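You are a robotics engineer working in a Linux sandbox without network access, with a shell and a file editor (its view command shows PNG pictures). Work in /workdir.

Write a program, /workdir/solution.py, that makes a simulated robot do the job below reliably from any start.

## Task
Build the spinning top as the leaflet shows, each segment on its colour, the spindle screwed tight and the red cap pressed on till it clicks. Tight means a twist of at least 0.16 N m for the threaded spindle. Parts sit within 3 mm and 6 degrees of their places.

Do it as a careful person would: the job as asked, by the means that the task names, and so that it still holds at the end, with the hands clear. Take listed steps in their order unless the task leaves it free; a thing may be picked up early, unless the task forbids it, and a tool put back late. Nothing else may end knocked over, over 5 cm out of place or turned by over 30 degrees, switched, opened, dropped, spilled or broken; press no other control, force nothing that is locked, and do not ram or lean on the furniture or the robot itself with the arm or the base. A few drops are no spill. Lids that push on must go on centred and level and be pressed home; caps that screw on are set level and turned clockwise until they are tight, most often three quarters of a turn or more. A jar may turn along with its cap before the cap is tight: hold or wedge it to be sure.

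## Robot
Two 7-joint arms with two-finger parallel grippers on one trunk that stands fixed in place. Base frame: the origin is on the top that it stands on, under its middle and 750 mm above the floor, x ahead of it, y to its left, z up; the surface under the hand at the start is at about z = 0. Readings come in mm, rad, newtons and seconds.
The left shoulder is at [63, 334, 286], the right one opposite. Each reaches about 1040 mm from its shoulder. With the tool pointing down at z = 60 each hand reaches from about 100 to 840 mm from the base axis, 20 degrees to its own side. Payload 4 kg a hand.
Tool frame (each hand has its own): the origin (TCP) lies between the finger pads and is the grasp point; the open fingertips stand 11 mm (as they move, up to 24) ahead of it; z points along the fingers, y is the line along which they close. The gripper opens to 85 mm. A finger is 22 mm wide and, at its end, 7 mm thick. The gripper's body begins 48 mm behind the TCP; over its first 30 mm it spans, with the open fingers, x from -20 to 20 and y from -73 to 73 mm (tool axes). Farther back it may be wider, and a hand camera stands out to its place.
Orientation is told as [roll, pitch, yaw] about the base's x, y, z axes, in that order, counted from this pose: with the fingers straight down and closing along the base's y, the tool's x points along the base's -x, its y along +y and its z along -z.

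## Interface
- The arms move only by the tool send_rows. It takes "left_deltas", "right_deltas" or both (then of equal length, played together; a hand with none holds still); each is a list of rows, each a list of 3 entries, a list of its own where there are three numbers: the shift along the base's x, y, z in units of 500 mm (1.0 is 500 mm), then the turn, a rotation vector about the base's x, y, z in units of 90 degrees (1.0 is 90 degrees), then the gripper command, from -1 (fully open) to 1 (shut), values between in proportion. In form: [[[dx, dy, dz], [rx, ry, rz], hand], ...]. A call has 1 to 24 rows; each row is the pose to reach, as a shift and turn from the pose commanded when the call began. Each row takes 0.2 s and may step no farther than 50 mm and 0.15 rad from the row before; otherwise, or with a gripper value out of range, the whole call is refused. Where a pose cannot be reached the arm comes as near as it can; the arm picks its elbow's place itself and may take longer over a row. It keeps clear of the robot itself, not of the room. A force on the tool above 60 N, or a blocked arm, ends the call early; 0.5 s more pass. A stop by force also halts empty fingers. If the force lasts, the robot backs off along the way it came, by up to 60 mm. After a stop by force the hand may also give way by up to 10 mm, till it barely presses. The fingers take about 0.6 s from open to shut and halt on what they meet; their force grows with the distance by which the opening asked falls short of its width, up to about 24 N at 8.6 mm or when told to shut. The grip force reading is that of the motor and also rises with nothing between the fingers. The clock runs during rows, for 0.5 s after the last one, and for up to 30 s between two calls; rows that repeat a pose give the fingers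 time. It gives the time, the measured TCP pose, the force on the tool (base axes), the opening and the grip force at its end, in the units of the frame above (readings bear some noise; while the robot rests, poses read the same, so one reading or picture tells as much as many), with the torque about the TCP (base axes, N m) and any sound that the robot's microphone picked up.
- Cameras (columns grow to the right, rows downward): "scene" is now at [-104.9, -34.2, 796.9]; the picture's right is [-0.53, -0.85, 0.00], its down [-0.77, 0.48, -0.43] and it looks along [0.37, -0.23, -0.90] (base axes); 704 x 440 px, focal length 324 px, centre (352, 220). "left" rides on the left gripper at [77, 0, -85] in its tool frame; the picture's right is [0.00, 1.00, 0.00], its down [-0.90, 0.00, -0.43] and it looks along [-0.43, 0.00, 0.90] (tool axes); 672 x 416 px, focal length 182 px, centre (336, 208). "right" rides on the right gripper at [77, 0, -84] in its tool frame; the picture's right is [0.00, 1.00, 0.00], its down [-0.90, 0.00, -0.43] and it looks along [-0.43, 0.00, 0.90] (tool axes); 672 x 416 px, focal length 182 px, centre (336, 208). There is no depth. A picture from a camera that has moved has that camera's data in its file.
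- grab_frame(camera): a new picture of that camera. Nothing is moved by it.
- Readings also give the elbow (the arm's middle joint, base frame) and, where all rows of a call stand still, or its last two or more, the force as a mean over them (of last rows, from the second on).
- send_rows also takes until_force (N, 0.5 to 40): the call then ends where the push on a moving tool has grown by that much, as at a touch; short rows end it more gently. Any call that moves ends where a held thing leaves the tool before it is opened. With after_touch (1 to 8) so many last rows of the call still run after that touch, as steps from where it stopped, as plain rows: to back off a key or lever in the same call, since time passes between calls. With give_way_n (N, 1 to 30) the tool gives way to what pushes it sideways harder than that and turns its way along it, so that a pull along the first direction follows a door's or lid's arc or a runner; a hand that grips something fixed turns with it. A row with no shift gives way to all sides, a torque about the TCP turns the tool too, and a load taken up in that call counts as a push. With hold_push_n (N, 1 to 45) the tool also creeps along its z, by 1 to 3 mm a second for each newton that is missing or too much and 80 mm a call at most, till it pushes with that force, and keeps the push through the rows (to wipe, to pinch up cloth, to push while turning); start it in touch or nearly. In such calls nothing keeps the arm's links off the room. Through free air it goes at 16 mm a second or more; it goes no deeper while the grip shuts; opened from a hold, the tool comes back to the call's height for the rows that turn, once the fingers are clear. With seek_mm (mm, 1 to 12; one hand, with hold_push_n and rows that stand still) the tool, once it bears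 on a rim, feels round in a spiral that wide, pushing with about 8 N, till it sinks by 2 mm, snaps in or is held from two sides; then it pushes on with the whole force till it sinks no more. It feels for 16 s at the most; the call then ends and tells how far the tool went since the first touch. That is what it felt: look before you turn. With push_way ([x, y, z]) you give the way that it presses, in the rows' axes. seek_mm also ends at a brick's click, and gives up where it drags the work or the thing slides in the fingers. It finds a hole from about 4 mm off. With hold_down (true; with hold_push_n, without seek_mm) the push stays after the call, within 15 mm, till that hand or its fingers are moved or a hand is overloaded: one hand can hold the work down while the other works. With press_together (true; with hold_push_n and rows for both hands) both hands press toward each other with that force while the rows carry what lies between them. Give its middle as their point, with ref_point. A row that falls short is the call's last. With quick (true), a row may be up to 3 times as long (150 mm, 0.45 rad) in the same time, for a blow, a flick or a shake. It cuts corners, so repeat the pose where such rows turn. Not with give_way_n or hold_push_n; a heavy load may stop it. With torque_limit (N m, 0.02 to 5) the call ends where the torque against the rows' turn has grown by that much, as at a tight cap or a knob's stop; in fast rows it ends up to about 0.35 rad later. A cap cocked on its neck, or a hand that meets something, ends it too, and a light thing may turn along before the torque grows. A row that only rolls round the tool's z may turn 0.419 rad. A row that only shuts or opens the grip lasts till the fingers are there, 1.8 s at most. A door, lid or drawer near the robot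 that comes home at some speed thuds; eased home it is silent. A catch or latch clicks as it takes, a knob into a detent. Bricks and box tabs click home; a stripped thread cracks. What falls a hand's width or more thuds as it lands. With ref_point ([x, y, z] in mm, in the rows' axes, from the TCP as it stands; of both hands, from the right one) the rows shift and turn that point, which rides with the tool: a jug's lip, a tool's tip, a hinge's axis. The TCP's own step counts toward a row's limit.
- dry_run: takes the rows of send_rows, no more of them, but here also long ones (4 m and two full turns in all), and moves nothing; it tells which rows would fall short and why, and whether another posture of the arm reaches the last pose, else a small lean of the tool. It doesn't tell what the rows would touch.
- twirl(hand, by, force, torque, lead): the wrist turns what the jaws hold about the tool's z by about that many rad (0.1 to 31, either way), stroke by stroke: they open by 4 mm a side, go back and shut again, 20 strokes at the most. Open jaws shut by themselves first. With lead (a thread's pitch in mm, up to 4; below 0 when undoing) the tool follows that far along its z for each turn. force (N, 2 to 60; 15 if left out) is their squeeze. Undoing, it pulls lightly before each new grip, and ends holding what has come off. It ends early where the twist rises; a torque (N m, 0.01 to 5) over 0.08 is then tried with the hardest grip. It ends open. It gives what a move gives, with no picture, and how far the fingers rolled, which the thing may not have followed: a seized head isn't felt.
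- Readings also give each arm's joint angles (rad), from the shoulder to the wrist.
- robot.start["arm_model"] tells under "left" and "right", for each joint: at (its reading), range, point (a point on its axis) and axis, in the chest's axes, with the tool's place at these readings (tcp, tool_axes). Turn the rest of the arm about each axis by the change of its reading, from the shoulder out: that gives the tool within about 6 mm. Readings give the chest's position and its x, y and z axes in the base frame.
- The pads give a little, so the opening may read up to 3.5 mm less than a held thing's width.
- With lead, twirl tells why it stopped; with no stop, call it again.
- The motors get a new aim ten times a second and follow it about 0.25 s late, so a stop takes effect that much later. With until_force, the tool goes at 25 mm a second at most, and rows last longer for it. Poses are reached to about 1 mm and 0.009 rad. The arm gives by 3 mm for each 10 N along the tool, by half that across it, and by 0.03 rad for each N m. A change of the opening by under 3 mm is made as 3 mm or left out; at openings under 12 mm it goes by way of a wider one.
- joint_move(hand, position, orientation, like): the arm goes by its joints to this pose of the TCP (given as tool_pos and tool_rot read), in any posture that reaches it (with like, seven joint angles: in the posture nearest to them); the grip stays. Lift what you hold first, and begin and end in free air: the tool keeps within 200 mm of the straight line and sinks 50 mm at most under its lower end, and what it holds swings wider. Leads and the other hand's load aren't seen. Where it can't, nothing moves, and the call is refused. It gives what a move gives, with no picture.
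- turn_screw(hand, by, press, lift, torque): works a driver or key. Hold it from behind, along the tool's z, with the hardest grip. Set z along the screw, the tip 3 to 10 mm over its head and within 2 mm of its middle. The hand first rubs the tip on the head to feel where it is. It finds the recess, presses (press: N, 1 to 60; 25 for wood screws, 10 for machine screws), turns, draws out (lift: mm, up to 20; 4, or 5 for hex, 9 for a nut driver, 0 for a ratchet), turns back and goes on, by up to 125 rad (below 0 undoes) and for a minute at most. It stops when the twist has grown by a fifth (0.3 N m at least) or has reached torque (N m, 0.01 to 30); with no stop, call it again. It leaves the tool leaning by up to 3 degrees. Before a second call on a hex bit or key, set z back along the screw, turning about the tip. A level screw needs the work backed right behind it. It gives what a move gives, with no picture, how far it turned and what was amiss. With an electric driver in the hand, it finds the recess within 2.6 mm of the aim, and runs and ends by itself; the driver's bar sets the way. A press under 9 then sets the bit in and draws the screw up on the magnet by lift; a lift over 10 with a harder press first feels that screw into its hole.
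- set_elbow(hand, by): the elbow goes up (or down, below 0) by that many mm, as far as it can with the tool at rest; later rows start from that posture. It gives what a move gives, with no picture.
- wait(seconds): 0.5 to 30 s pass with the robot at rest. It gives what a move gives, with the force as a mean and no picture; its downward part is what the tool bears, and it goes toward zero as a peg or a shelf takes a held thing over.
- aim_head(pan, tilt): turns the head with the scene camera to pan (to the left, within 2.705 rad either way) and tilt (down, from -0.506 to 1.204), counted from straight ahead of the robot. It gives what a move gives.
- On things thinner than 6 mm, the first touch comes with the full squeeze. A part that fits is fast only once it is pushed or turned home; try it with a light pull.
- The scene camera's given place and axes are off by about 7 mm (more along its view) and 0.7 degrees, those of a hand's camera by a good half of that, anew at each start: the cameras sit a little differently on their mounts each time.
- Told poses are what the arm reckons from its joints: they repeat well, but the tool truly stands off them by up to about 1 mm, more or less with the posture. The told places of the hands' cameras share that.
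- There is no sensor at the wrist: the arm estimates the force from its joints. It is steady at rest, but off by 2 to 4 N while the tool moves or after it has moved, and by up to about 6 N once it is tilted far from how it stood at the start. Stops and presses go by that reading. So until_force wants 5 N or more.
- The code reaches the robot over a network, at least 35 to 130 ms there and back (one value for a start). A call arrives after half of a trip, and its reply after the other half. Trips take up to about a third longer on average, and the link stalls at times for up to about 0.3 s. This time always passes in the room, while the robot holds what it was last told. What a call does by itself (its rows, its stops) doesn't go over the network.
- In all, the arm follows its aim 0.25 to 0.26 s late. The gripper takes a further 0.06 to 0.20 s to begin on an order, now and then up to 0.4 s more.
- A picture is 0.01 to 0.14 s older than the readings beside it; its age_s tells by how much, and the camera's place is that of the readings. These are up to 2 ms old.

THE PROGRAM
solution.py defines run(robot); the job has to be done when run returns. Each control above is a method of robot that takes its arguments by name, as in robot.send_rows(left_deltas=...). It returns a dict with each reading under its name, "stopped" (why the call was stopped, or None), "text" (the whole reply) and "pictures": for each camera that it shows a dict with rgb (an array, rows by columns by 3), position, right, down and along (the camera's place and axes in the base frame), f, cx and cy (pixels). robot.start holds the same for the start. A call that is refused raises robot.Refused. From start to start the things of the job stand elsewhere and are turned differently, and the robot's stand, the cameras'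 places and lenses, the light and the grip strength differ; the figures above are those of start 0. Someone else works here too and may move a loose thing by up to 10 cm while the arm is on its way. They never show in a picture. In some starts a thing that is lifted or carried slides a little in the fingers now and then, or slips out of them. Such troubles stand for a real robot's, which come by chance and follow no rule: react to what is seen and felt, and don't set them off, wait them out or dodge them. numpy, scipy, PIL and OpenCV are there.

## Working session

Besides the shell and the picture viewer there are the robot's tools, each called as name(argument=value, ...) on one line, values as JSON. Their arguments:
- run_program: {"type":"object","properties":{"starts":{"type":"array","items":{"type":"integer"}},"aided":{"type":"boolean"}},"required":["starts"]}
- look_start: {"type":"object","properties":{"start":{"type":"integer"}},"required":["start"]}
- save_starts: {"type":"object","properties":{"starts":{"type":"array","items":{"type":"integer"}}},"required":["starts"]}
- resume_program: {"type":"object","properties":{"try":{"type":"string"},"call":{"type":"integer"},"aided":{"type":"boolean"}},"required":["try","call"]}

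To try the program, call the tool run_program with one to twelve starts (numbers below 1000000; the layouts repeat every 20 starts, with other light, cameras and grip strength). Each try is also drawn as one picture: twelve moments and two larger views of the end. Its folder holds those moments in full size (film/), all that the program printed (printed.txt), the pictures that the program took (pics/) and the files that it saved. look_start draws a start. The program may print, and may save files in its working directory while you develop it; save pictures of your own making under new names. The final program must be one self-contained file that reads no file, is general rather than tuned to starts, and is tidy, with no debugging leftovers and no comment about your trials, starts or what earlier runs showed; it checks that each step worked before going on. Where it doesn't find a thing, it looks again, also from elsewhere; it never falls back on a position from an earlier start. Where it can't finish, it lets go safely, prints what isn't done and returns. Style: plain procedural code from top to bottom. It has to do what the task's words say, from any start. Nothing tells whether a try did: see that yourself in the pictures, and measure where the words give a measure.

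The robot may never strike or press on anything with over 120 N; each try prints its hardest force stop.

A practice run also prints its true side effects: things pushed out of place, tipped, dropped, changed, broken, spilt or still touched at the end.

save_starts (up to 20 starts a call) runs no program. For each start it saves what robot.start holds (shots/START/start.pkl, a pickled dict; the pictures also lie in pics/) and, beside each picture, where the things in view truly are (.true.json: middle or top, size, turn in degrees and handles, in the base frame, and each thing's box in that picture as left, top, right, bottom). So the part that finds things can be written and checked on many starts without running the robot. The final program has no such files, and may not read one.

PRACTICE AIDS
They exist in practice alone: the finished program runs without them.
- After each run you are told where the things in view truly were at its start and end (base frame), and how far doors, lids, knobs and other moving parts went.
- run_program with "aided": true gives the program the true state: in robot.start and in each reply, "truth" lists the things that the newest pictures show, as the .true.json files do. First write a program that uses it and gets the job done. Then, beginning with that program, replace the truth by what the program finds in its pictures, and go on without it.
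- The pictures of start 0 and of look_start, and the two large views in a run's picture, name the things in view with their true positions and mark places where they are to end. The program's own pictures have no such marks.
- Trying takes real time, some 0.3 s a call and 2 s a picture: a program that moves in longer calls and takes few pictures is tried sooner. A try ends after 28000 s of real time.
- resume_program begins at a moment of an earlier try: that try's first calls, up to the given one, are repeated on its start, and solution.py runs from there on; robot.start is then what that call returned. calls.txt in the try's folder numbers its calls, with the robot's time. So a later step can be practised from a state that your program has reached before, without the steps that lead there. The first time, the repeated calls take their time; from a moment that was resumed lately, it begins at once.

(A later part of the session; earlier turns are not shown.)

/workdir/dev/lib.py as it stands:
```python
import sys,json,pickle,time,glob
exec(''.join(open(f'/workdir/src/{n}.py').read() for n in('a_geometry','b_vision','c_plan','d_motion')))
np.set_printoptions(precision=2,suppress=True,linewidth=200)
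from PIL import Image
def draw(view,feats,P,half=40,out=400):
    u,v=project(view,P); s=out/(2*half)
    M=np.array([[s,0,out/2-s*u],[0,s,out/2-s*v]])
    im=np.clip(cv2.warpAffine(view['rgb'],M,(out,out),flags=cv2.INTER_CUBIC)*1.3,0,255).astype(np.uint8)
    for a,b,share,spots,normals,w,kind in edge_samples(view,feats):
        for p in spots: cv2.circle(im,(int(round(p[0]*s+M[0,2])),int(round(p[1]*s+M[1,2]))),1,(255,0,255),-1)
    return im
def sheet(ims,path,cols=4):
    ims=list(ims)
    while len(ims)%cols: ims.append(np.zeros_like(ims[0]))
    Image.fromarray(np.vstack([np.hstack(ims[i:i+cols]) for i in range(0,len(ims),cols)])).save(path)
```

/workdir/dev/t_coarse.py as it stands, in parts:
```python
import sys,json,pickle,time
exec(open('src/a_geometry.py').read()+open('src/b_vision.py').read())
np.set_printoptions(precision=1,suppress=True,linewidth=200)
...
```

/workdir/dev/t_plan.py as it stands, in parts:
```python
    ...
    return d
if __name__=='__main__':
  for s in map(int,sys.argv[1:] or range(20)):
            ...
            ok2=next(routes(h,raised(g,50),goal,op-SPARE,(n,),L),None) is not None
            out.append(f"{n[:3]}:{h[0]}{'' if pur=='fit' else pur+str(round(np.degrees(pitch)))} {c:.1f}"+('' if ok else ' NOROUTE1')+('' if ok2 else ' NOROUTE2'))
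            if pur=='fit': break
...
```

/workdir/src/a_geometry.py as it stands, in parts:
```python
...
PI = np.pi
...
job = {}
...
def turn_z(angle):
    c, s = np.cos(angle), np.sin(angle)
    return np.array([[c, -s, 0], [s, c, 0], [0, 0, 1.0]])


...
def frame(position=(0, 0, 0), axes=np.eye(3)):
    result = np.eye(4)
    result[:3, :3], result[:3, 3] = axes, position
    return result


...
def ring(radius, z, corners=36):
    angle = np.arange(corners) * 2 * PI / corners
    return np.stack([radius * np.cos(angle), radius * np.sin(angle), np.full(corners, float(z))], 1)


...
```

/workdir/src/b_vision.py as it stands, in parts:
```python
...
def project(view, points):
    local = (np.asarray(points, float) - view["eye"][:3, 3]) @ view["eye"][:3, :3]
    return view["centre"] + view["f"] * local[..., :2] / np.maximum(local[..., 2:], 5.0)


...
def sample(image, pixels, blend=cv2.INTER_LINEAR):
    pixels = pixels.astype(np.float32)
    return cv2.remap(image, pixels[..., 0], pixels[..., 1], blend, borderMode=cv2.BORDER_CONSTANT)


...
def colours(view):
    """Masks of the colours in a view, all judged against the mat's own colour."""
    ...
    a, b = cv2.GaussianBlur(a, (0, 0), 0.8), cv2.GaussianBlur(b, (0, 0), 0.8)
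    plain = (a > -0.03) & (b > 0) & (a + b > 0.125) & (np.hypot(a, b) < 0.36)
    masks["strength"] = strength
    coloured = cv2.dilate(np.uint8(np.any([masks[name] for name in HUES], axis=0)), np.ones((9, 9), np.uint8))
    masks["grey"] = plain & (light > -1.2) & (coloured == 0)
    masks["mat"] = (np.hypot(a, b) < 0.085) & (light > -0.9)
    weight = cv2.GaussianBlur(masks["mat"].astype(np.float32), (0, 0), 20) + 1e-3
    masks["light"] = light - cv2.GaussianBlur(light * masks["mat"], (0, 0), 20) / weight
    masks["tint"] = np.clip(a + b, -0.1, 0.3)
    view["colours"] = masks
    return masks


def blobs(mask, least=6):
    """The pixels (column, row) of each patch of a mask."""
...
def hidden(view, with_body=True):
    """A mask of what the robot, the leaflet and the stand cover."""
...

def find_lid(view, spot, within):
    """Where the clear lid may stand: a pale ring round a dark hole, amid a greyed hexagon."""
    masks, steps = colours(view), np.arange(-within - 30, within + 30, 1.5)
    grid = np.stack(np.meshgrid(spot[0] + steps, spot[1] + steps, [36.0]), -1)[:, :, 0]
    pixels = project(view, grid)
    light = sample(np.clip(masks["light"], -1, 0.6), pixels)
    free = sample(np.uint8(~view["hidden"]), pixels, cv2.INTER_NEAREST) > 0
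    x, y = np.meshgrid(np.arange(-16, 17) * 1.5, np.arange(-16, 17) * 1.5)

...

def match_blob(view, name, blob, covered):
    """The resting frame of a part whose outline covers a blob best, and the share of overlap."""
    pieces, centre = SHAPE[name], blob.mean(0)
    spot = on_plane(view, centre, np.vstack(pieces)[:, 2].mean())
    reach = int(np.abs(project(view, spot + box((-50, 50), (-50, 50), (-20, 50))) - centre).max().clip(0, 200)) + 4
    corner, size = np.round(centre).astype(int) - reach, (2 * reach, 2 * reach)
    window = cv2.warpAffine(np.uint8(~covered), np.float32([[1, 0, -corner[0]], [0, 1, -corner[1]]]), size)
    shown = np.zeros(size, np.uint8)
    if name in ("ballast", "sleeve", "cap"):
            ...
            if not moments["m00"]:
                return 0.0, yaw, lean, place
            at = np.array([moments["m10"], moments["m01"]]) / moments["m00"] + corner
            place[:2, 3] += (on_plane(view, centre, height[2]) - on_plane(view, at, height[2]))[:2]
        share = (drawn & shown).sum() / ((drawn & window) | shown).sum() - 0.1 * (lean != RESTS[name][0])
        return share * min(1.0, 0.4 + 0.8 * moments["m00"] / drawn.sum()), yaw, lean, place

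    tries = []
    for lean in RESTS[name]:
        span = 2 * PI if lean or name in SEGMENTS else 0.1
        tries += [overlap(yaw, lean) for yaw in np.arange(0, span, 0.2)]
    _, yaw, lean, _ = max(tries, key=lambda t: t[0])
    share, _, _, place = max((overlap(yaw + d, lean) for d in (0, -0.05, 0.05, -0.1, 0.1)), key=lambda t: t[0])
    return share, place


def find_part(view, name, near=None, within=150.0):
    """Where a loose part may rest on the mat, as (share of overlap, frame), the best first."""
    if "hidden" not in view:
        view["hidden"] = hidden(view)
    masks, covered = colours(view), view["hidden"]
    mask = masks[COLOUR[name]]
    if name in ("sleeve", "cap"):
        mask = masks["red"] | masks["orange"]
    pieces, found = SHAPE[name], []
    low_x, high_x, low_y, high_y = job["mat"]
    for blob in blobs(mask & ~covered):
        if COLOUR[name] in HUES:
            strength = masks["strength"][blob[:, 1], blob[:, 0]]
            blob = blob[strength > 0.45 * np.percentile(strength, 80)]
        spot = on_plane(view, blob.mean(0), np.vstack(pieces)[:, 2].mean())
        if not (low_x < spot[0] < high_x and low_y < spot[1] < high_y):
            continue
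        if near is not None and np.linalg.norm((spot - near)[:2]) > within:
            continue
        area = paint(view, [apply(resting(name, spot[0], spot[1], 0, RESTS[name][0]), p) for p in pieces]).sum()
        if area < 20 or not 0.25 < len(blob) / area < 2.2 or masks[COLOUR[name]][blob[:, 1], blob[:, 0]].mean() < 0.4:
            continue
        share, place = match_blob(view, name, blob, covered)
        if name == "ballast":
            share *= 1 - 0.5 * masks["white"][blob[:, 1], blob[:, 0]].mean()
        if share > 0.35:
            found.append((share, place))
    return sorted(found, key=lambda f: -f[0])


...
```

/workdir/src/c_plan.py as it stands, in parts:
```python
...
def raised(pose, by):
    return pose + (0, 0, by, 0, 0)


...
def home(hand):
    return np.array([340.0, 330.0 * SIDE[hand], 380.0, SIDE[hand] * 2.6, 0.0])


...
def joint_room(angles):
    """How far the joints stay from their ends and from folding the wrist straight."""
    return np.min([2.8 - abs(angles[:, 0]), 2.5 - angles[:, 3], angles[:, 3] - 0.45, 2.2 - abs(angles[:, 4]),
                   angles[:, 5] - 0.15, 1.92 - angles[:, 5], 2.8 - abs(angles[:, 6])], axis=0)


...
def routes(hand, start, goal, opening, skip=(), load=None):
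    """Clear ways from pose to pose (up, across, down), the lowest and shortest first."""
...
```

```bash
cd /workdir; python3 - <<'E'
s=open('src/b_vision.py').read()
a=s.index('def find_lid'); b=s.index('def match_blob')
s=s[:a]+'''def searchable(view, spots, near, within):
    """Whether spots lie on the mat, close enough to the camera, and near a given point."""
    low_x, high_x, low_y, high_y = job["mat"]
    x, y, eye = spots[..., 0], spots[..., 1], view["eye"][:3, 3]
    reach = np.inf if view["camera"] == "scene" else min(1.6 * eye[2], 480.0)
    good = (low_x < x) & (x < high_x) & (low_y < y) & (y < high_y) & (np.hypot(x - eye[0], y - eye[1]) < reach)
    return good if near is None else good & (np.hypot(x - near[0], y - near[1]) < within)


def find_lid(view, near, within):
    """Where the clear lid may stand, told by its boss: a pale ring round a dark hole."""
    limits = job["mat"] if near is None else np.repeat(near[:2], 2) + np.array([-1, 1, -1, 1]) * (within + 30)
    grid = np.stack(np.meshgrid(np.arange(*limits[:2], 1.5), np.arange(*limits[2:], 1.5), [36.0]), -1)[:, :, 0]
    pixels, light = project(view, grid), np.clip(colours(view)["light"], -1, 0.6)
    free = (sample(np.uint8(~view["hidden"]), pixels, cv2.INTER_NEAREST) > 0) & searchable(view, grid, near, within)
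    plan = sample(light, pixels)
    x, y = np.meshgrid(np.arange(-16, 17) * 1.5, np.arange(-16, 17) * 1.5)

    def sectors(inner, outer, count):
        band = (np.hypot(x, y) >= inner) & (np.hypot(x, y) <= outer)
        kernels = [np.float32(band & (np.floor(np.arctan2(y, x) / (2 * PI) % 1 * count) == k)) for k in range(count)]
        return np.sort([cv2.filter2D(plan, -1, kernel / kernel.sum()) for kernel in kernels], axis=0)

    boss = sectors(7, 11, 6)[:3].mean(0)
    score = np.minimum(boss - sectors(0, 3, 1)[0], boss - sectors(17, 22, 6)[2]) * free
    found = []
    for i, j in np.argwhere((score > 0.11) & (score == cv2.dilate(score, np.ones((15, 15), np.uint8)))):
        shades = sample(light, project(view, grid[i, j] + ring(13.3, 0, 72))[None])[0]
        yaw = np.angle(shades @ np.exp(6j * np.arange(72) * 2 * PI / 72)) / 6
        found.append((min(0.3 + 1.3 * score[i, j], 0.95), frame(grid[i, j] * (1, 1, 0), turn_z(yaw))))
    return sorted(found, key=lambda f: -f[0])


'''+s[b:]
s=s.replace('''    masks["tint"] = np.clip(a + b, -0.1, 0.3)
''','')
s=s.replace('''        view["hidden"] = hidden(view)
    masks, covered''','''        view["hidden"] = hidden(view)
    if name == "lid":
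        return find_lid(view, near, within)
    masks, covered''')
s=s.replace('''    low_x, high_x, low_y, high_y = job["mat"]
    for blob in blobs(mask & ~covered):''','''    for blob in blobs(mask & ~covered):''')
s=s.replace('''        if not (low_x < spot[0] < high_x and low_y < spot[1] < high_y):
            continue
        if near is not None and np.linalg.norm((spot - near)[:2]) > within:
            continue
''','''        if not searchable(view, spot, near, within):
            continue
''')
s=s.replace('''            share *= 1 - 0.5 * masks["white"][blob[:, 1], blob[:, 0]].mean()''','''            share *= 1 - 0.5 * (masks["light"][blob[:, 1], blob[:, 0]] > 0.3).mean()''')
open('src/b_vision.py','w').write(s)
E
python3 dev/t_fit.py | grep -A2 '^lid'; python3 dev/t_coarse.py | sed 's/mat.*body/body/'
```

```text
lid 0.82 [ 337.  -144.4    0. ] [ 336.65 -144.88    0.  ] 97.6 0.96 0.1
lid 0.95 [ 337.9 -144.2    0. ] [ 336.81 -145.09    0.  ] 96.5 0.95 0.1
lid 0.5 [ 336.8 -144.7    0. ] [ 336.74 -144.79    0.  ] 94.8 0.9 0.1
lid 0.88 [ 336.  -143.9    0. ] [ 336.57 -144.85    0.  ] 96.4 0.93 0.1
  all [ 336.69 -144.97    0.  ] 96.1 0.91
  allz [ 336.66 -145.04   -0.34] 96.1 0.92
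0 body [ 2.9 -7. ] 1.9s 
    scene bal:0.76 red:0.77 yel:0.76 blu:0.81 lid:0.88 spi:0.71 cap:0.46!![115.4  27.8]
    left bal1:0.46!![ 323.9 -144.6]
    right bal1:0.43!![ 346.4 -351. ] bal2:0.37!![ 305.8 -354.5] bal3:0.37!![ 589.8 -282.3]
1 body [ 5.6 -4.3] 1.9s 
    scene bal:0.66 bal1:0.45!![ 271.1 -205.4] bal2:0.43!![86.3 -5.1] red:0.72 yel:0.69 blu:0.75 lid:0.76 spi:0.62 sle:0.69 cap:0.69L cap1:0.51!![346.3 115.4]
    left bal1:0.46!![ 261.  -200.7]
    right bal:0.37!![ 239.9 -191.5] cap1:0.44!![336.7 125.3]
2 body [0.7 7.9] 1.9s 
    scene bal:0.69 bal1:0.43!![ 356.5 -141.9] red:0.79 yel:0.80 blu:0.83 lid:0.94 spi:0.75 sle:0.81 cap:0.69L cap1:0.46!![415.5 291.5]
    right bal1:0.36!![ 338.2 -147.1] cap1:0.46!![416.6 286.5]
3 body [-0.4  2.1] 2.1s 
    scene bal:0.61 bal1:0.42!![324.7 -64.9] yel:0.79 blu:0.76 lid:0.89 spi:0.84 sle:0.70 cap:0.68L
    left bal1:0.71!![629.9 344.3] bal2:0.36!![558.4 337.4] lid:0.48!![323.5 332.5]
    right bal1:0.39!![309.1 -65.4] bal2:0.38!![270.4 -52.9]
4 body [  1.7 -12.9] 2.2s 
    scene bal:0.65 bal1:0.47!![ 22.8 -41.8] bal2:0.46!![ 83.5 -12.9] bal3:0.40!![ 55.6 290.3] red:0.73 yel:0.75 blu:0.76 lid:0.94 spi:0.73 sle:0.75 cap:0.72L cap1:0.55!![409.1 358.5]
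    left bal1:0.51!![709.9 721.7] bal2:0.49!![265.2 153.4] lid:0.61!![323.5 280. ]
    right bal1:0.38!![253.3 -42.8] cap1:0.53!![417.  372.7]
5 body [-11.    5.3] 2.2s 
    scene bal:0.58 bal1:0.46!![381.2 -48.8] red:0.71 yel:0.64 lid:0.62 spi:0.73 sle:0.71 cap:0.68L cap1:0.49!![238.  318.3]
    right cap1:0.44!![247.9 311.7]
6 body [-9.9  2.6] 2.0s 
    scene bal:0.68 bal1:0.42!![ 545.5 -295.9] bal2:0.38!![  26.9 -367.9] yel:0.79 blu:0.76 lid:0.64 spi:0.69 sle:0.73 cap:0.71
    right bal:0.47!![ 539.2 -298.2]
7 body [-6.4  3.6] 2.2s 
    scene bal:0.65 bal1:0.46!![ 134.5 -115. ] red:0.75 yel:0.65 lid:0.83 spi:0.66 sle:0.71 cap:0.65L cap1:0.47!![167.2 205.2]
    left bal1:0.77!![575.  248.8]
    right cap1:0.45!![174.5 207.7]
8 body [-15.3  -0.4] 2.1s 
    scene bal:0.73 bal1:0.37!![  56.6 -178.4] yel:0.73 blu:0.79 lid:0.95 spi:0.72 sle:0.74 cap:0.69L
    left lid:0.45!![286. 120.]
9 body [2.  4.2] 2.2s 
    scene bal:0.96 bal1:0.41!![ 177.5 -132.4] red:0.82 yel:0.72 blu:0.76 lid:0.93 spi:0.74 sle:0.67 cap:0.63L cap1:0.44!![166.5  89.8]
    left bal:0.64!![646.3 161.9] lid:0.49!![342.5 -26. ]
    right cap1:0.73!![187.5  90.4]
10 body [-1.8 -1.5] 2.0s 
    scene bal:0.91 bal1:0.36!![ 267.6 -442.5] red:0.71 yel:0.73 blu:0.75 lid:0.71 spi:0.64 sle:0.76 cap:0.63L cap1:0.51!![257.3 212.5]
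    right bal:0.43!![ 236.5 -412.3]
11 body [-4.3  1. ] 2.0s 
    scene bal:0.77 bal1:0.37!![  50.5 -186.3] red:0.81 yel:0.79 blu:0.81 lid:0.95 spi:0.73 sle:0.79 cap:0.61L cap1:0.46!![196.2 289. ]
    left lid:0.48!![391. -22.] cap1:0.48!![205.7 284.9]
12 body [ 0.8 -3.9] 2.0s 
    scene bal:0.58 bal1:0.42!![ 301.  -150.6] red:0.67 yel:0.68 blu:0.75 lid:0.72 spi:0.69 sle:0.67 cap:0.68L cap1:0.57!![382.  275.6]
    left bal1:0.65!![ 283.4 -184.9] bal2:0.56!![ 289.7 -135.5]
    right bal1:0.53!![ 265.7 -134.8] cap1:0.49!![378.  288.3]
13 body [-21.1   7.8] 1.9s 
    scene bal:0.72 bal1:0.41!![ 280.8 -431.5] red:0.76 yel:0.83 blu:0.81!![116.8 -14.4] lid:0.85 spi:0.76 cap:0.66L cap1:0.52!![368.4 192.2]
    left bal1:0.48!![725.9 281.9]
    right bal:0.60!![ 302.4 -431.2]
14 body [ 7.3 11.5] 1.9s 
    scene bal:0.70 bal1:0.40!![83.6  7.6] bal2:0.39!![335.7 -78.8] red:0.80 yel:0.46 lid:0.87 spi:0.79 sle:0.81 cap:0.74L cap1:0.46!![197.6 312.3]
    right bal1:0.46!![276.2 -90.2] bal2:0.36!![313.4 -86.2]
15 body [-9.1  0.9] 1.9s 
    scene bal:0.74 bal1:0.41!![143.7  -8.4] yel:0.65 blu:0.80 lid:0.95 lid1:0.46!![ 585. -391.] lid2:0.44!![ 625.5 -391. ] spi:0.72 sle:0.81 cap:0.66L
    left bal1:0.42!![571.7 372.2]
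    right bal1:0.39!![136.6  -4.9] cap1:0.66!![109.5 456.7]
16 body [-1.7  8.2] 1.7s 
    scene bal:0.77 bal1:0.46!![ 390.1 -400.8] red:0.80 yel:0.73 blu:0.79 lid:0.84 spi:0.74 sle:0.75 cap:0.74L cap1:0.46!![168. 242.]
    left red1:0.36!![ 217.5 -211.3] cap1:0.49!![177.8 251.3]
    right bal:0.39!![ 383.3 -429.2] cap1:0.44!![170.1 234.6]
17 body [10.9  2.4] 1.6s 
    scene bal:0.67 bal1:0.45!![88.7  4.7] bal2:0.41!![ 210.6 -197.2] red:0.84 blu:0.80 lid:0.95 spi:0.74 sle:0.79 cap:0.75L
    right cap1:0.61!![136.3 157.5]
18 body [-7.4 -0.3] 1.6s 
    scene bal:0.87 bal1:0.40!![  67.6 -172.6] red:0.83 yel:0.72 blu:0.78 lid:0.95 spi:0.76 sle:0.76 cap:0.70L
    left cap1:0.47!![181.8 189.8]
19 body [7.5 3.2] 1.7s 
    scene bal:0.65 bal1:0.46!![88.8  3.6] bal2:0.39!![  79.2 -115.8] red:0.73 yel:0.77 blu:0.74 lid:0.95 spi:0.76 sle:0.70 cap:0.78L cap1:0.58!![453.3 402.9]
    left cap:0.47!![445.9 405.1]
```

```bash
cd /workdir; python3 - <<'E'
s=open('src/b_vision.py').read()
s=s.replace('''    return good if near is None else''','''    local = (spots - np.r_[job["leaflet"][:2], 0]) @ turn_z(job["leaflet"][2])
    good &= (local[..., 0] < 5 - LEAFLET_DEPTH / 2) | (abs(local[..., 1]) > LEAFLET_WIDTH / 2 + 10)
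    return good if near is None else''')
s=s.replace('''    for lean in RESTS[name]:
        span''','''    for lean in RESTS[name][:1 if name == "cap" and len(blob) < 300 else 2]:
        span''')
open('src/b_vision.py','w').write(s)
s=open('dev/t_plan.py').read()
s=s.replace("            out.append(f\"{n[:3]}","""            if not ok2 and 'v' in os.environ.get('V',''): why(h,raised(g,50),goal,op-SPARE,(n,),L)
            if not ok and 'v' in os.environ.get('V',''): why(h,home(h),raised(g,60),op,(),None)
            out.append(f\"{n[:3]}""")
s=s.replace("if __name__","""import os
def why(h,a,b,op,skip,L):
    print(h,a[:3],np.degrees(a[3:]),b[:3],np.degrees(b[3:]))
    global clearance
    c0=clearance
    def c(hand,poses,*k):
        g,an=c0(hand,poses,*k); r=joint_room(an)
        print('   n',len(poses),'gap',g.min().round(),g.argmin(),'room',r.min().round(2),r.argmin(),an[r.argmin()].round(2).tolist(),'jump',abs(np.diff(an[:,6])).max().round(2)); return g,an
    clearance=c; next(routes(h,a,b,op,skip,L),None); clearance=c0
if __name__""")
open('dev/t_plan.py','w').write(s)
E
V=v python3 dev/t_plan.py 1 2 4 12 14 17 | awk '/^   n/{k++; if(k<6||k>16)print; next}{k=0;print}'
```

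```text
right [ 435.2 -373.4   78.7] [177.1 -30. ] [ 405.6 -335.6   80.4] [135.  70.]
   n 2 gap 51.0 0 room 0.04 1 [0.98, 1.11, 0.0, 2.46, 1.55, 1.17, 2.68] jump 2.65
   n 55 gap 13.0 5 room -0.34 30 [-0.05, 0.75, 0.0, 1.67, -0.0, 1.18, 3.14] jump 6.23
   n 55 gap 13.0 5 room -0.34 30 [-0.05, 0.75, 0.0, 1.67, -0.0, 1.18, 3.14] jump 6.23
   n 56 gap -3.0 3 room -0.34 51 [0.9, 0.93, 0.0, 2.21, 1.16, 1.09, 3.14] jump 6.22
   n 56 gap 23.0 5 room -0.34 31 [-0.05, 0.7, 0.0, 1.65, -0.0, 1.25, 3.14] jump 6.23
   n 73 gap 51.0 0 room -0.34 39 [-0.05, 0.44, 0.0, 1.19, -0.0, 1.97, 3.14] jump 6.2
   n 73 gap 51.0 0 room -0.34 39 [-0.05, 0.45, 0.0, 1.19, -0.0, 1.97, 3.14] jump 6.2
   n 74 gap 51.0 0 room -0.32 44 [0.45, 0.29, 0.0, 1.39, 0.01, 1.86, -3.12] jump 6.19
1 3s bal:lmove-20 6.0 | bal:l 0.9 | red:l 0.7 | yel:l 1.1 | blu:r 1.5 | lid:l 0.9 | spi:rstand-30 0.6 NOROUTE2 | spi:r 0.8 | sle:r 0.5 | cap:rmove-30 6.7 | cap:r 1.1
right [188.5 349.1  84. ] [-155.2    0. ] [315.3  22.9 165. ] [12.8  0. ]
   n 2 gap 15.0 0 room 0.15 0 [1.39, 1.16, 0.0, 0.6, -0.0, 1.38, -0.96] jump 3.37
   n 29 gap 5.0 8 room 0.15 0 [1.39, 1.16, 0.0, 0.6, -0.0, 1.38, -0.96] jump 0.13
   n 29 gap -19.0 8 room 0.15 0 [1.39, 1.16, 0.0, 0.6, -0.0, 1.38, -0.96] jump 0.12
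   n 38 gap -21.0 4 room 0.15 0 [1.39, 1.16, 0.0, 0.6, -0.0, 1.38, -0.96] jump 0.1
   n 29 gap 4.0 8 room 0.11 0 [1.39, 1.14, 0.0, 0.56, -0.0, 1.44, -0.96] jump 0.13
   n 44 gap -84.0 11 room -0.45 4 [1.39, 1.22, 0.0, 0.0, -0.0, 1.92, -0.96] jump 0.13
   n 44 gap -85.0 11 room -0.45 4 [1.39, 1.22, 0.0, 0.0, -0.0, 1.92, -0.96] jump 0.12
   n 53 gap -85.0 10 room -0.45 4 [1.39, 1.22, 0.0, 0.0, -0.0, 1.92, -0.96] jump 0.1
2 2s bal:l 0.7 | red:l 0.7 | yel:r 3.1 NOROUTE2 | blu:r 0.7 | lid:r 0.7 | spi:lstand-30 0.8 | spi:l 0.7 | sle:r 1.0 | cap:r 1.5
right [194.  328.7  84. ] [-245.    0.] [265.3 122.9 165. ] [30.  0.]
   n 2 gap 11.0 0 room 0.29 1 [1.15, 0.58, 0.0, 1.54, -0.0, 1.02, 2.51] jump 5.02
   n 46 gap 1.0 36 room 0.29 44 [1.15, 0.58, 0.0, 1.54, -0.0, 1.02, 2.51] jump 0.12
   n 46 gap 0.0 17 room 0.29 44 [1.15, 0.58, 0.0, 1.54, -0.0, 1.02, 2.51] jump 0.11
   n 46 gap -13.0 4 room 0.29 44 [1.15, 0.58, 0.0, 1.54, -0.0, 1.02, 2.51] jump 0.14
   n 46 gap 6.0 36 room 0.27 0 [1.38, 1.07, 0.0, 0.72, 0.0, 1.35, -2.51] jump 0.12
   n 61 gap -84.0 9 room -0.45 6 [1.38, 1.14, 0.0, 0.0, 0.0, 2.0, -2.51] jump 0.12
   n 61 gap -84.0 9 room -0.45 6 [1.38, 1.14, 0.0, 0.0, 0.0, 2.0, -2.51] jump 0.11
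   n 61 gap -84.0 9 room -0.45 6 [1.38, 1.14, 0.0, 0.0, 0.0, 2.0, -2.51] jump 0.14
right [360.  -69.1  78.7] [270. -30.] [ 405.6 -335.6   80.4] [135.  70.]
   n 2 gap 44.0 0 room 0.04 1 [0.98, 1.11, 0.0, 2.46, 1.55, 1.17, 2.68] jump 2.25
   n 42 gap 21.0 26 room -0.34 20 [0.39, 0.66, 0.0, 1.82, 0.0, 1.01, -3.14] jump 6.21
   n 42 gap 43.0 26 room -0.34 37 [0.87, 0.93, 0.0, 2.21, 1.19, 1.09, -3.14] jump 6.21
   n 43 gap 7.0 29 room -0.34 38 [0.91, 0.9, 0.0, 2.23, 1.17, 1.06, -3.14] jump 6.2
   n 43 gap 42.0 26 room -0.34 21 [0.39, 0.6, 0.0, 1.79, 0.0, 1.09, -3.14] jump 6.21
   n 60 gap 50.0 59 room -0.34 29 [0.39, 0.33, 0.0, 1.31, 0.0, 1.85, -3.14] jump 6.19
   n 60 gap 50.0 59 room -0.32 29 [0.37, 0.4, 0.0, 1.22, 0.01, 1.88, -3.12] jump 6.19
   n 61 gap 50.0 60 room -0.32 30 [0.6, 0.06, 0.0, 1.6, -0.0, 1.59, 3.12] jump 6.18
4 3s bal:l 2.3 | red:l 0.8 | yel:r 2.4 NOROUTE2 | blu:r 3.0 | lid:r 0.6 | spi:rmove-15 5.8 | spi:rstand-30 0.7 NOROUTE2 | spi:r 0.8 | sle:l 0.8 | cap:r 1.5
right [ 367.8 -352.5   78.7] [260.2 -30. ] [ 405.6 -335.6   80.4] [135.  70.]
   n 2 gap 54.0 1 room 0.04 1 [0.98, 1.11, 0.0, 2.46, 1.55, 1.17, 2.68] jump 2.2
   n 43 gap 41.0 27 room -0.34 17 [-0.04, 0.53, 0.0, 2.04, -0.0, 0.76, 3.14] jump 6.22
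   n 43 gap 42.0 27 room -0.34 17 [-0.04, 0.53, 0.0, 2.04, -0.0, 0.76, 3.14] jump 6.22
   n 44 gap 48.0 11 room -0.33 23 [0.57, 0.49, 0.0, 2.12, 0.0, 0.7, -3.13] jump 6.19
   n 44 gap 54.0 43 room -0.34 18 [-0.04, 0.47, 0.0, 2.01, -0.0, 0.86, 3.14] jump 6.22
   n 61 gap 54.0 60 room -0.34 26 [-0.04, 0.17, 0.0, 1.49, -0.0, 1.68, 3.14] jump 6.2
   n 61 gap 54.0 60 room -0.34 26 [-0.04, 0.17, 0.0, 1.49, -0.0, 1.68, 3.14] jump 6.2
   n 62 gap 54.0 61 room -0.33 32 [0.57, 0.11, 0.0, 1.56, 0.0, 1.64, -3.13] jump 6.17
left [ 200.  -281.    88.2] [138.   0.] [293.   10.  221.2] [-240.    0.]
   n 2 gap 15.0 1 room 0.59 0 [1.35, 0.96, 0.0, 1.04, -0.0, 1.14, -0.62] jump 0.71
   n 14 gap 4.0 11 room 0.59 0 [1.35, 0.96, 0.0, 1.04, -0.0, 1.14, -0.62] jump 0.08
   n 16 gap 6.0 13 room 0.59 0 [1.35, 0.96, 0.0, 1.04, -0.0, 1.14, -0.62] jump 0.05
   n 28 gap -6.0 13 room 0.43 20 [0.66, 0.09, 0.0, 2.07, 0.0, 0.98, 0.23] jump 0.04
   n 13 gap 5.0 10 room 0.57 0 [1.35, 0.93, 0.0, 1.02, -0.0, 1.19, -0.62] jump 0.08
   n 26 gap -53.0 9 room -0.45 9 [1.35, 1.01, 0.0, 0.0, 0.0, 2.13, -0.62] jump 0.08
   n 28 gap -53.0 9 room -0.45 9 [1.35, 1.01, 0.0, 0.0, 0.0, 2.13, -0.62] jump 0.05
   n 40 gap -53.0 9 room -0.45 9 [1.35, 1.01, 0.0, 0.0, 0.0, 2.13, -0.62] jump 0.04
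12 2s bal:l 0.6 | red:l 1.0 | yel:l 1.0 | blu:r 1.1 | lid:l 0.7 | spi:rstand-30 0.6 NOROUTE2 | spi:r 0.8 | sle:l 0.9 NOROUTE2 | cap:rmove-20 5.7 | cap:r 1.1
right [194.3 300.2  84. ] [-203.    0.] [293.   84.2 165. ] [-90.   0.]
   n 2 gap 17.0 1 room 0.49 0 [1.37, 1.01, 0.0, 0.94, 0.0, 1.19, -1.77] jump 2.27
   n 20 gap -0.0 13 room 0.49 0 [1.37, 1.01, 0.0, 0.94, 0.0, 1.19, -1.77] jump 0.13
   n 20 gap 4.0 9 room 0.49 0 [1.37, 1.01, 0.0, 0.94, 0.0, 1.19, -1.77] jump 0.13
   n 32 gap -13.0 6 room 0.32 20 [0.66, 0.19, 0.0, 2.18, -0.0, 0.77, -0.08] jump 0.08
   n 20 gap 1.0 13 room 0.46 0 [1.37, 0.98, 0.0, 0.91, 0.0, 1.25, -1.77] jump 0.13
   n 35 gap -70.0 9 room -0.45 8 [1.37, 1.06, 0.0, 0.0, -0.0, 2.08, -1.77] jump 0.13
   n 35 gap -70.0 9 room -0.45 8 [1.37, 1.06, 0.0, 0.0, -0.0, 2.08, -1.77] jump 0.13
   n 47 gap -70.0 9 room -0.45 8 [1.37, 1.06, 0.0, 0.0, -0.0, 2.08, -1.77] jump 0.08
14 2s bal:l 2.0 | red:r 0.9 NOROUTE2 | yel:l 1.3 | blu:r 2.3 | lid:r 0.5 | spi:rstand-35 0.5 | spi:r 0.6 | sle:r 0.7 | cap:r 0.6
right [233.4 227.2  84. ] [190.   0.] [270.7 122.9 165. ] [-30.   0.]
   n 2 gap 17.0 1 room 0.81 0 [1.28, 0.86, 0.0, 1.26, -0.0, 1.01, -1.1] jump 2.58
   n 25 gap 1.0 10 room 0.81 0 [1.28, 0.86, 0.0, 1.26, -0.0, 1.01, -1.1] jump 0.11
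   n 25 gap 0.0 10 room 0.81 0 [1.28, 0.86, 0.0, 1.26, -0.0, 1.01, -1.1] jump 0.11
   n 31 gap -23.0 3 room 0.32 17 [0.66, 0.19, 0.0, 2.18, -0.0, 0.77, 0.74] jump 0.11
   n 25 gap 7.0 7 room 0.79 0 [1.28, 0.83, 0.0, 1.24, -0.0, 1.07, -1.1] jump 0.11
   n 40 gap -39.0 5 room 0.08 9 [1.28, 0.74, 0.0, 0.57, -0.0, 1.84, -1.1] jump 0.11
   n 40 gap -39.0 5 room 0.08 9 [1.28, 0.74, 0.0, 0.57, -0.0, 1.84, -1.1] jump 0.11
   n 45 gap -39.0 5 room 0.08 9 [1.28, 0.74, 0.0, 0.57, -0.0, 1.84, -1.1] jump 0.11
right [ 340. -330.  380.] [-149.    0.] [233.4 227.2  94. ] [190.   0.]
   n 2 gap 14.0 1 room 0.4 0 [0.01, -0.09, 0.0, 1.71, 0.0, 1.52, 0.53] jump 1.63
   n 24 gap 8.0 20 room 0.4 0 [0.01, -0.09, 0.0, 1.71, 0.0, 1.52, 0.53] jump 0.11
   n 29 gap 3.0 25 room 0.4 0 [0.01, -0.09, 0.0, 1.71, 0.0, 1.52, 0.53] jump 0.06
   n 30 gap 12.0 26 room 0.4 0 [0.01, -0.09, 0.0, 1.71, 0.0, 1.52, 0.53] jump 0.1
   n 23 gap 11.0 21 room 0.4 0 [0.01, -0.09, 0.0, 1.71, 0.0, 1.52, 0.53] jump 0.12
   n 30 gap -38.0 23 room 0.08 19 [1.28, 0.74, 0.0, 0.57, -0.0, 1.84, -1.1] jump 0.13
   n 35 gap -38.0 28 room 0.08 24 [1.28, 0.74, 0.0, 0.57, -0.0, 1.84, -1.1] jump 0.07
   n 35 gap -38.0 28 room 0.08 24 [1.28, 0.74, 0.0, 0.57, -0.0, 1.84, -1.1] jump 0.1
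17 2s bal:lmove-20 5.7 | bal:l 0.9 | red:r 1.2 | yel:l 1.2 | blu:r 2.0 NOROUTE1 NOROUTE2 | lid:l 0.7 | spi:rstand-30 0.5 | spi:r 0.6 | sle:l 0.6 | cap:l 0.8
```

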